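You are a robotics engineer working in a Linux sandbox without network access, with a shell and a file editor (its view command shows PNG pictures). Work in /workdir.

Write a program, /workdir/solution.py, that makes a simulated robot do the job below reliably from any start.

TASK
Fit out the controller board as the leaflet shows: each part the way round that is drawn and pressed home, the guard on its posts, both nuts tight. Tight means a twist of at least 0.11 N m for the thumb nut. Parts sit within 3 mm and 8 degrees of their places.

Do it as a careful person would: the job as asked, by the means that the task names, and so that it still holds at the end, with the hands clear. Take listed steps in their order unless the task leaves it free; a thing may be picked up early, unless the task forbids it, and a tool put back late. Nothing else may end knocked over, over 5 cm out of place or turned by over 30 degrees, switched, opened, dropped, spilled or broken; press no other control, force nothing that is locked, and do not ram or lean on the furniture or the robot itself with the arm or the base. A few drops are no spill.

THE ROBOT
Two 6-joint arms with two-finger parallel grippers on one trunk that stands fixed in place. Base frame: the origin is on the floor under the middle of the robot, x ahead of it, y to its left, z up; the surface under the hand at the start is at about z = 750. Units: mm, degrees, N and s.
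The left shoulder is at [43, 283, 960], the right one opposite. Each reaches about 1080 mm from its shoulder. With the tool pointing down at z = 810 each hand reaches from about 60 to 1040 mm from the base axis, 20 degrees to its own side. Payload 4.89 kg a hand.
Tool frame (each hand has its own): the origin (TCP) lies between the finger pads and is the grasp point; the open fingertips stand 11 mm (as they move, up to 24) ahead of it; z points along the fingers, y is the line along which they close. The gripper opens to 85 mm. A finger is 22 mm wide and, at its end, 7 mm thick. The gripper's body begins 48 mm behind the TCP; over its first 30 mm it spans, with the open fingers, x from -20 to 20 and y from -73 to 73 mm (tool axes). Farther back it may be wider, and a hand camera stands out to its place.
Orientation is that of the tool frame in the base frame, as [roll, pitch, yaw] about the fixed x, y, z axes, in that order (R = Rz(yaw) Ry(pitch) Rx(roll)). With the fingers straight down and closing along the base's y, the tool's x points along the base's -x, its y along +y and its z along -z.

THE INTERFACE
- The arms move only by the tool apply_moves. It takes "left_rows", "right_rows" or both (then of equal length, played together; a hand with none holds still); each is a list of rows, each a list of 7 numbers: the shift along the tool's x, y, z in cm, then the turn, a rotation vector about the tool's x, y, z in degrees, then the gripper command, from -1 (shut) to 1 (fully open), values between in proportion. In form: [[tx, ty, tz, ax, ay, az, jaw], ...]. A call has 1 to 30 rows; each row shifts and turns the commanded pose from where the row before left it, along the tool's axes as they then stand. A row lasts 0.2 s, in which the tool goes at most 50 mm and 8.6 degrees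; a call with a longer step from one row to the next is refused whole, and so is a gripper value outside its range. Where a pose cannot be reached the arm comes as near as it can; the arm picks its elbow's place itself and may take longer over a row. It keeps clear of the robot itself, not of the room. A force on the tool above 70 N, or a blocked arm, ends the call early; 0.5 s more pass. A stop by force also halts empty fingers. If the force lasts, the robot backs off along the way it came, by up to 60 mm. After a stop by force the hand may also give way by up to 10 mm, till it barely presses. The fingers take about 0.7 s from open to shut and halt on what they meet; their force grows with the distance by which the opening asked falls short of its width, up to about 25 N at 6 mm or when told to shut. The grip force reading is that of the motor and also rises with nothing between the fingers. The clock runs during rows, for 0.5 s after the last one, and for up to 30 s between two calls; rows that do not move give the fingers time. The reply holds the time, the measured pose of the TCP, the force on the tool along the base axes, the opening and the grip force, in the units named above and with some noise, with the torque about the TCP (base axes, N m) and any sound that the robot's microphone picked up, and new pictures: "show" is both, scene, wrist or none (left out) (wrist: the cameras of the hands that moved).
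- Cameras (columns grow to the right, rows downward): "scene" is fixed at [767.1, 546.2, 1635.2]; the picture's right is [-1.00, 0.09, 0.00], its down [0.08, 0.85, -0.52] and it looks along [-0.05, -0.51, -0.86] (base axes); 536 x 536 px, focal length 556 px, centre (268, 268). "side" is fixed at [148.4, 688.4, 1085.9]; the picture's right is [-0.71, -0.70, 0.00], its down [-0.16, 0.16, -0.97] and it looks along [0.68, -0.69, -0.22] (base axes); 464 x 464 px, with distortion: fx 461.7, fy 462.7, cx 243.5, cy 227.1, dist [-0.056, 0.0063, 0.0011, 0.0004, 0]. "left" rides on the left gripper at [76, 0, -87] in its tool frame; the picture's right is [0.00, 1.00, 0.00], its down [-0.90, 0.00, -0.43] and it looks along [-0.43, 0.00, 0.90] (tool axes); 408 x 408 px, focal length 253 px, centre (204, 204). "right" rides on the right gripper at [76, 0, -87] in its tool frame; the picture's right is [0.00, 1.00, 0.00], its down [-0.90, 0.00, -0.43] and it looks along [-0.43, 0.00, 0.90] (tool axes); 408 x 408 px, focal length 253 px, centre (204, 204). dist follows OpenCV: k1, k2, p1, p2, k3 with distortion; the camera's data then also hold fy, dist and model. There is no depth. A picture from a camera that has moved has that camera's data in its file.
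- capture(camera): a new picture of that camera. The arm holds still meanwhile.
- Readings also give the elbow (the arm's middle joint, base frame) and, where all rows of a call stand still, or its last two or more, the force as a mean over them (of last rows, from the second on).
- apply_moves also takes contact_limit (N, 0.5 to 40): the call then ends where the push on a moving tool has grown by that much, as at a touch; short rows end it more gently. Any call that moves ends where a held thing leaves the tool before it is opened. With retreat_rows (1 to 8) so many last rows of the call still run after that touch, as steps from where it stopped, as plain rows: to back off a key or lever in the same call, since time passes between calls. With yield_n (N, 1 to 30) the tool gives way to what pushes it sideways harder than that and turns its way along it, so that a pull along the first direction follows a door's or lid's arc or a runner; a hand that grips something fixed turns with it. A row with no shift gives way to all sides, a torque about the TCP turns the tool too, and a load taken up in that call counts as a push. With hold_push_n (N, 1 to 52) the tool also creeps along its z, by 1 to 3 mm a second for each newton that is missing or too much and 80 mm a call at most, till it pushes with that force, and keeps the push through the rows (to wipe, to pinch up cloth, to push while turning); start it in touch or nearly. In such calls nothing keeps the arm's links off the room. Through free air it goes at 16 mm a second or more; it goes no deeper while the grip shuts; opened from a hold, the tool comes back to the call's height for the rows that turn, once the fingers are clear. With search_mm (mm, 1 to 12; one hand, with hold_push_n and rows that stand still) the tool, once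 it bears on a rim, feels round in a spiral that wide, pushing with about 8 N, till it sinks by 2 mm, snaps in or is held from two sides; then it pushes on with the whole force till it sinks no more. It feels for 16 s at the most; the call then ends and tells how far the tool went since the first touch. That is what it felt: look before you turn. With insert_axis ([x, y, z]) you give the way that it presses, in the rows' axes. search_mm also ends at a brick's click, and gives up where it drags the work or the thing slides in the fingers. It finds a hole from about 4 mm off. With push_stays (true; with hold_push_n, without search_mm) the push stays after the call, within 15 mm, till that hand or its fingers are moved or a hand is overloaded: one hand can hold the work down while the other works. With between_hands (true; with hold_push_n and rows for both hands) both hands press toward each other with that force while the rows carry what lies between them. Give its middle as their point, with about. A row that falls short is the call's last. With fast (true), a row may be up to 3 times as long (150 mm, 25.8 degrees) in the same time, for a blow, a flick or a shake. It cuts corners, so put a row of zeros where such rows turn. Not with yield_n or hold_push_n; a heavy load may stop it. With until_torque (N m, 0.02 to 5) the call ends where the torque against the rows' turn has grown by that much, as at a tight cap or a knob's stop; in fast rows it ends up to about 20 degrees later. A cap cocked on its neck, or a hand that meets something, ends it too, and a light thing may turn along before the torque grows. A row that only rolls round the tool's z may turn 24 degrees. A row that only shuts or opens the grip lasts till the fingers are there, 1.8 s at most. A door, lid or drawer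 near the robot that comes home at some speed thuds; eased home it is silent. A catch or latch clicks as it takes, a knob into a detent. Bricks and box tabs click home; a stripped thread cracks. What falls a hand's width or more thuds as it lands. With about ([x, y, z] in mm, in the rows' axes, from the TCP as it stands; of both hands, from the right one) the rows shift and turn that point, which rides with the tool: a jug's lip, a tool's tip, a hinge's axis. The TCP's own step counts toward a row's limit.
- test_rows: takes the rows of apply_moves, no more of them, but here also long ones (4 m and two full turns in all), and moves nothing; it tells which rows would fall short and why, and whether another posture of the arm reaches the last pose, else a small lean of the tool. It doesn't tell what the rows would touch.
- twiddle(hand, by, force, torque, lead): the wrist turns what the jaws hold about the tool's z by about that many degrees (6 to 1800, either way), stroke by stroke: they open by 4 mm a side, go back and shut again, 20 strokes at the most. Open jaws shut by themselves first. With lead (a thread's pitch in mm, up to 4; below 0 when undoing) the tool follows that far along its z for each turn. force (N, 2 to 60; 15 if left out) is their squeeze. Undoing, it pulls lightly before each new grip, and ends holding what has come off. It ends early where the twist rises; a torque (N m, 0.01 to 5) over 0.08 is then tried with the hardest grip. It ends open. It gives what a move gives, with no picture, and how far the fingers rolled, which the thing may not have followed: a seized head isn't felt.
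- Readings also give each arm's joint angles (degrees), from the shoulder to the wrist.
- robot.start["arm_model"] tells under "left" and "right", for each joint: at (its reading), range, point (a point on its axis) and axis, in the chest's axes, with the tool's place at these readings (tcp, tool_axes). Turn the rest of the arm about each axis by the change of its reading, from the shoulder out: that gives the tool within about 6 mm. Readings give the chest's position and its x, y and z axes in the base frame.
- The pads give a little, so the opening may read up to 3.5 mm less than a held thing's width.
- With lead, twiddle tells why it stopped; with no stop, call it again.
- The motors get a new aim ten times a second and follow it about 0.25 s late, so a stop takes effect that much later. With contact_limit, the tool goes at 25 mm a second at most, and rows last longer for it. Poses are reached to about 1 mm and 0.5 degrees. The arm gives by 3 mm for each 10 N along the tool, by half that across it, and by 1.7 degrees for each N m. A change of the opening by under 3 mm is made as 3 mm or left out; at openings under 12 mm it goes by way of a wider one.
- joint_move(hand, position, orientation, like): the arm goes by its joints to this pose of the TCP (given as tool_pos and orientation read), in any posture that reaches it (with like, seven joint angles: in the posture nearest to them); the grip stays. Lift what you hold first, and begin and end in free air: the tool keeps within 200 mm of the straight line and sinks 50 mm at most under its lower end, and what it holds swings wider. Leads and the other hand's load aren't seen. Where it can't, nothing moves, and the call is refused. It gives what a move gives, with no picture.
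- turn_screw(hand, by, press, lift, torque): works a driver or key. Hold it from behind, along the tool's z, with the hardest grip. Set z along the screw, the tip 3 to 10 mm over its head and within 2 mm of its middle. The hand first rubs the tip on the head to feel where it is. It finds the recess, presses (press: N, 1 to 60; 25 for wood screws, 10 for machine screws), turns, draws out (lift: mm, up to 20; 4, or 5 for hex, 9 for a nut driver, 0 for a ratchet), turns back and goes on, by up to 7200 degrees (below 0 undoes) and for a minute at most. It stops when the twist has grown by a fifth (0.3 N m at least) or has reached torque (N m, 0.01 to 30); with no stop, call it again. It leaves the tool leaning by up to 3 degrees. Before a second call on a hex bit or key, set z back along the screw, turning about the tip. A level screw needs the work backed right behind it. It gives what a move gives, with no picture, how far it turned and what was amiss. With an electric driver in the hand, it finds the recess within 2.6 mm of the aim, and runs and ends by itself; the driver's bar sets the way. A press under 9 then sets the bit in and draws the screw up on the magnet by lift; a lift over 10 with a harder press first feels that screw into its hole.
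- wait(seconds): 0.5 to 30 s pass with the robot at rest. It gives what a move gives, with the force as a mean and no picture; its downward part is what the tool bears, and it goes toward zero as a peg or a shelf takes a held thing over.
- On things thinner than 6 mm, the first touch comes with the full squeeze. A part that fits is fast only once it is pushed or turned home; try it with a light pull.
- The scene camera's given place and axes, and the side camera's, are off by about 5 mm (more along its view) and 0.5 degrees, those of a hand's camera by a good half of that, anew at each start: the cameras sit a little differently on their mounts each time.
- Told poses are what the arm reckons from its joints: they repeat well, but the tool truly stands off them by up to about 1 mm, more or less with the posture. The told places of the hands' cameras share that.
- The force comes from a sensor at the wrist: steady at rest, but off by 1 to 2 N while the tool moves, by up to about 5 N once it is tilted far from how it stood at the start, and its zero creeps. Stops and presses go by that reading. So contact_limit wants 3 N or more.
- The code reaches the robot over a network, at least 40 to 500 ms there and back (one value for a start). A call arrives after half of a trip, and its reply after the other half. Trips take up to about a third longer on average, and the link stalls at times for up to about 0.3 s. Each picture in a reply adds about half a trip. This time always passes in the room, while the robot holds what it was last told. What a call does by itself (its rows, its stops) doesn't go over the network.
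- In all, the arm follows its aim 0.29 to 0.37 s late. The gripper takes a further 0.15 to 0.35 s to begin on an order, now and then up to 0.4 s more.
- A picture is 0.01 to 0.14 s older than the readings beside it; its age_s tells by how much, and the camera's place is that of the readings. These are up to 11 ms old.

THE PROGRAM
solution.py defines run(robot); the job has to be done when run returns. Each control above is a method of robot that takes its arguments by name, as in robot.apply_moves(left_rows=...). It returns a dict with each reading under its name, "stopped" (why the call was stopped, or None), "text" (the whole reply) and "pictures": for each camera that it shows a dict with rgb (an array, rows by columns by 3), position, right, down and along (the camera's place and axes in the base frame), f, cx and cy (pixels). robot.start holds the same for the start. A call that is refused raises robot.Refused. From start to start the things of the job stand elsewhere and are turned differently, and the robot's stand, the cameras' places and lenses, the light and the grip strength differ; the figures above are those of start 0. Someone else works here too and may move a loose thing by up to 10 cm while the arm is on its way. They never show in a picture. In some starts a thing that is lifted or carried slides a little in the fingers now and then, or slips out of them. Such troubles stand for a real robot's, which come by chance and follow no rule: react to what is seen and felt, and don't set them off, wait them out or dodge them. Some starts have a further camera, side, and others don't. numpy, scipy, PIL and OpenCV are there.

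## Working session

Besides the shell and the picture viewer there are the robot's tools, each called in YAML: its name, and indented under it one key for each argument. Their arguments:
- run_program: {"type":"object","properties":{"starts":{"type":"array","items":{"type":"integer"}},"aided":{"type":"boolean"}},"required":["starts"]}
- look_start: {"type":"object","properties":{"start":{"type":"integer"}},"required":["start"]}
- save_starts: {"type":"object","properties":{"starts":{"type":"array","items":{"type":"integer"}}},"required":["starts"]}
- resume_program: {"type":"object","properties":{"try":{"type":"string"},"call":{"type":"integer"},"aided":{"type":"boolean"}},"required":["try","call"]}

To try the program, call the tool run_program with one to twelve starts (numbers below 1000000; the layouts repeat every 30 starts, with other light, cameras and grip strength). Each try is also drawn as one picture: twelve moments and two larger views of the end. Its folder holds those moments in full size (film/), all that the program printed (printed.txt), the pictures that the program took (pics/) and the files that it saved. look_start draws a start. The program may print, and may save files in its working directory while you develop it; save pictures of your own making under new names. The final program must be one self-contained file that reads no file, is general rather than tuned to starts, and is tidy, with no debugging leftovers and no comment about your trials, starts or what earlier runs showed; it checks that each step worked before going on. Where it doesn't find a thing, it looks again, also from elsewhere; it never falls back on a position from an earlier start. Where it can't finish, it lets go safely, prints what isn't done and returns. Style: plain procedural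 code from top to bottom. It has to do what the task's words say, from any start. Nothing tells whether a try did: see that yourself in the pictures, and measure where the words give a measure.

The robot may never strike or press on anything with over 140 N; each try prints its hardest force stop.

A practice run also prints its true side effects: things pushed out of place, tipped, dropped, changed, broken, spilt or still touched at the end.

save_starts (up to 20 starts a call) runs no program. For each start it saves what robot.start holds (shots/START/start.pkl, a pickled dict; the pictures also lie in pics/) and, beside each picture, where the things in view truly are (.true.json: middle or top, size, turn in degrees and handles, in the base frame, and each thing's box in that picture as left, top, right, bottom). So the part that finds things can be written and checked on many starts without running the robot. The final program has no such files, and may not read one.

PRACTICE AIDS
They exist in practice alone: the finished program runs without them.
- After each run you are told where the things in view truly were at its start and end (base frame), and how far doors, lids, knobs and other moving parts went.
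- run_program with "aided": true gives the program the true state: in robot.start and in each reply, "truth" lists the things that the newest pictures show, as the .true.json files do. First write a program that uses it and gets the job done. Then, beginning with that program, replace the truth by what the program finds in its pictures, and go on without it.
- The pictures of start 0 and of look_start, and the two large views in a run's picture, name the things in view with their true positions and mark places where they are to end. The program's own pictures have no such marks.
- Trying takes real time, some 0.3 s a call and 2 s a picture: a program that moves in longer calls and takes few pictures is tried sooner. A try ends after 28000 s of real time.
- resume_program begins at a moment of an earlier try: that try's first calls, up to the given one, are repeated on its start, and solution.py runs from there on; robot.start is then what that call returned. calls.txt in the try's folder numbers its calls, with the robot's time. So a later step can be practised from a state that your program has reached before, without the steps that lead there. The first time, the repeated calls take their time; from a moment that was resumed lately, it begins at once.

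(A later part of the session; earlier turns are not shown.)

View /tmp/a.png

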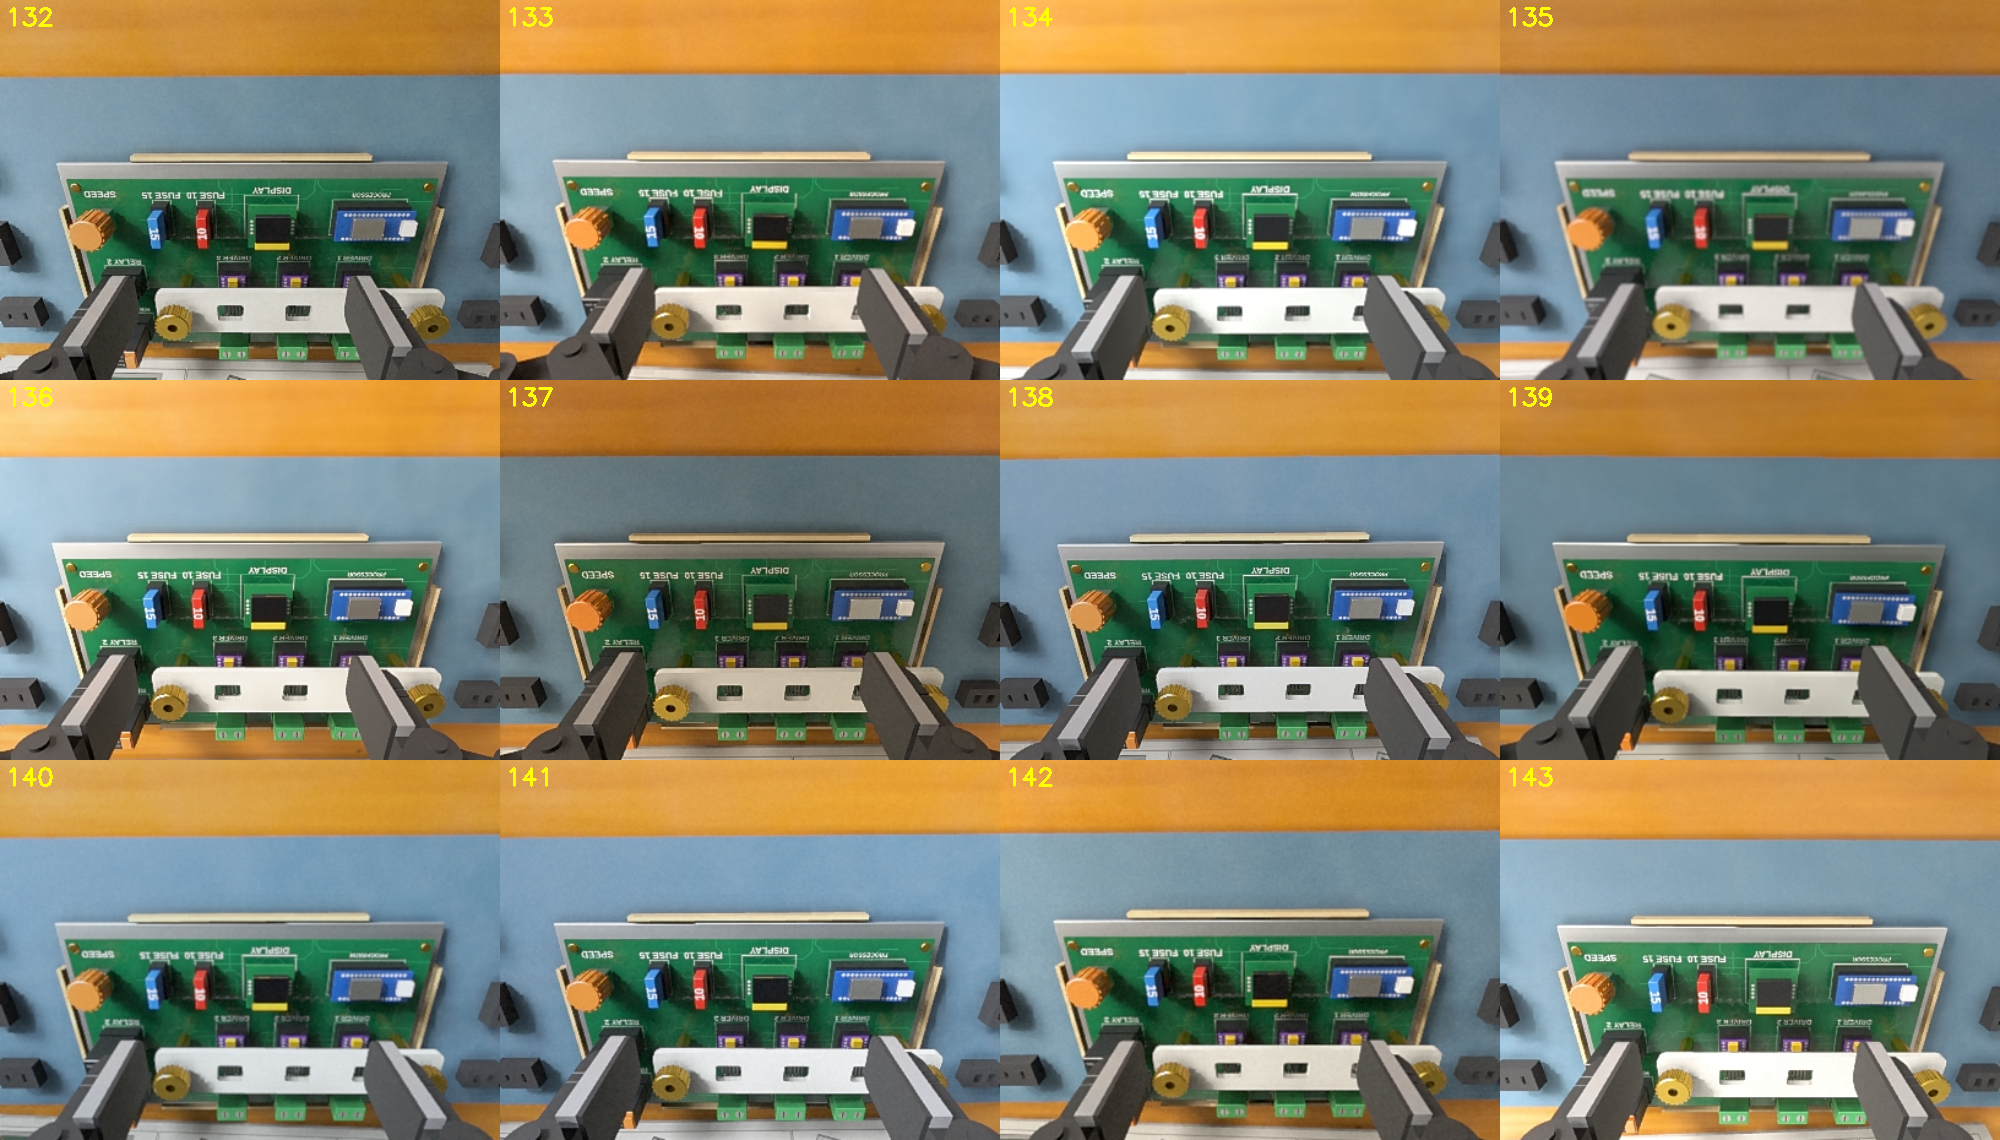

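```bash
cd /workdir && cmp solution.py /tmp/final_v3.py && echo same && wc -l solution.py && python -m py_compile solution.py && echo compiles && grep -nE "open\(|pickle|np\.load|imread|imwrite|truth|\.save\(|debug|DEBUG|TODO" solution.py; grep -nE "^(import|from) " solution.py; ls
```

```text
same
2023 solution.py
compiles
8:import functools
9:import math
10:from types import SimpleNamespace
12:import cv2
13:import numpy as np
14:from scipy.spatial.transform import Rotation
__pycache__
dev
log.txt
pics
runs
shots
solution.py
start0
```

```bash
cd /workdir && grep -nE "#" solution.py | grep -iE "start [0-9]|trial|earlier run|practice|tried" ; sed -n 1,40p solution.py; ls -d */ | head -30
```

```text
"""Fits out the controller board as the leaflet shows.

The hands' cameras are calibrated on the board, and the parts are found by fitting models of them to the pictures.
Part by part, in the leaflet's order, the program looks from close by, plans a grip, picks the part up and, where it
has to be stood upright, passes it to the other hand. It lowers the part into its place until that is felt or heard,
presses it home or screws it tight, and looks at the result. After a setback it looks again and tries anew.
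"""
import functools
import math
from types import SimpleNamespace

import cv2
import numpy as np
from scipy.spatial.transform import Rotation

HANDS = ("left", "right")
SIDE = {"left": 1, "right": -1}
OTHER = {"left": "right", "right": "left"}
EX, EY, EZ = np.eye(3)
DOWN = np.diag([-1.0, 1.0, -1.0])
ARM_BASE = np.array([60.0, 420.0, 960.0])
S = SimpleNamespace()  # All that the program knows; see start().


# ---------- Poses (4 x 4, mm), boxes and the arm's reach


def changed(record, **changes):
    """A copy of a record with some fields replaced."""
    return SimpleNamespace(**{**vars(record), **changes})


def unit(v):
    v = np.asarray(v, float)
    return v / math.sqrt(v @ v)


def cross(a, b):
    return np.array([a[1] * b[2] - a[2] * b[1], a[2] * b[0] - a[0] * b[2], a[0] * b[1] - a[1] * b[0]])

__pycache__/
dev/
pics/
runs/
shots/
start0/
```

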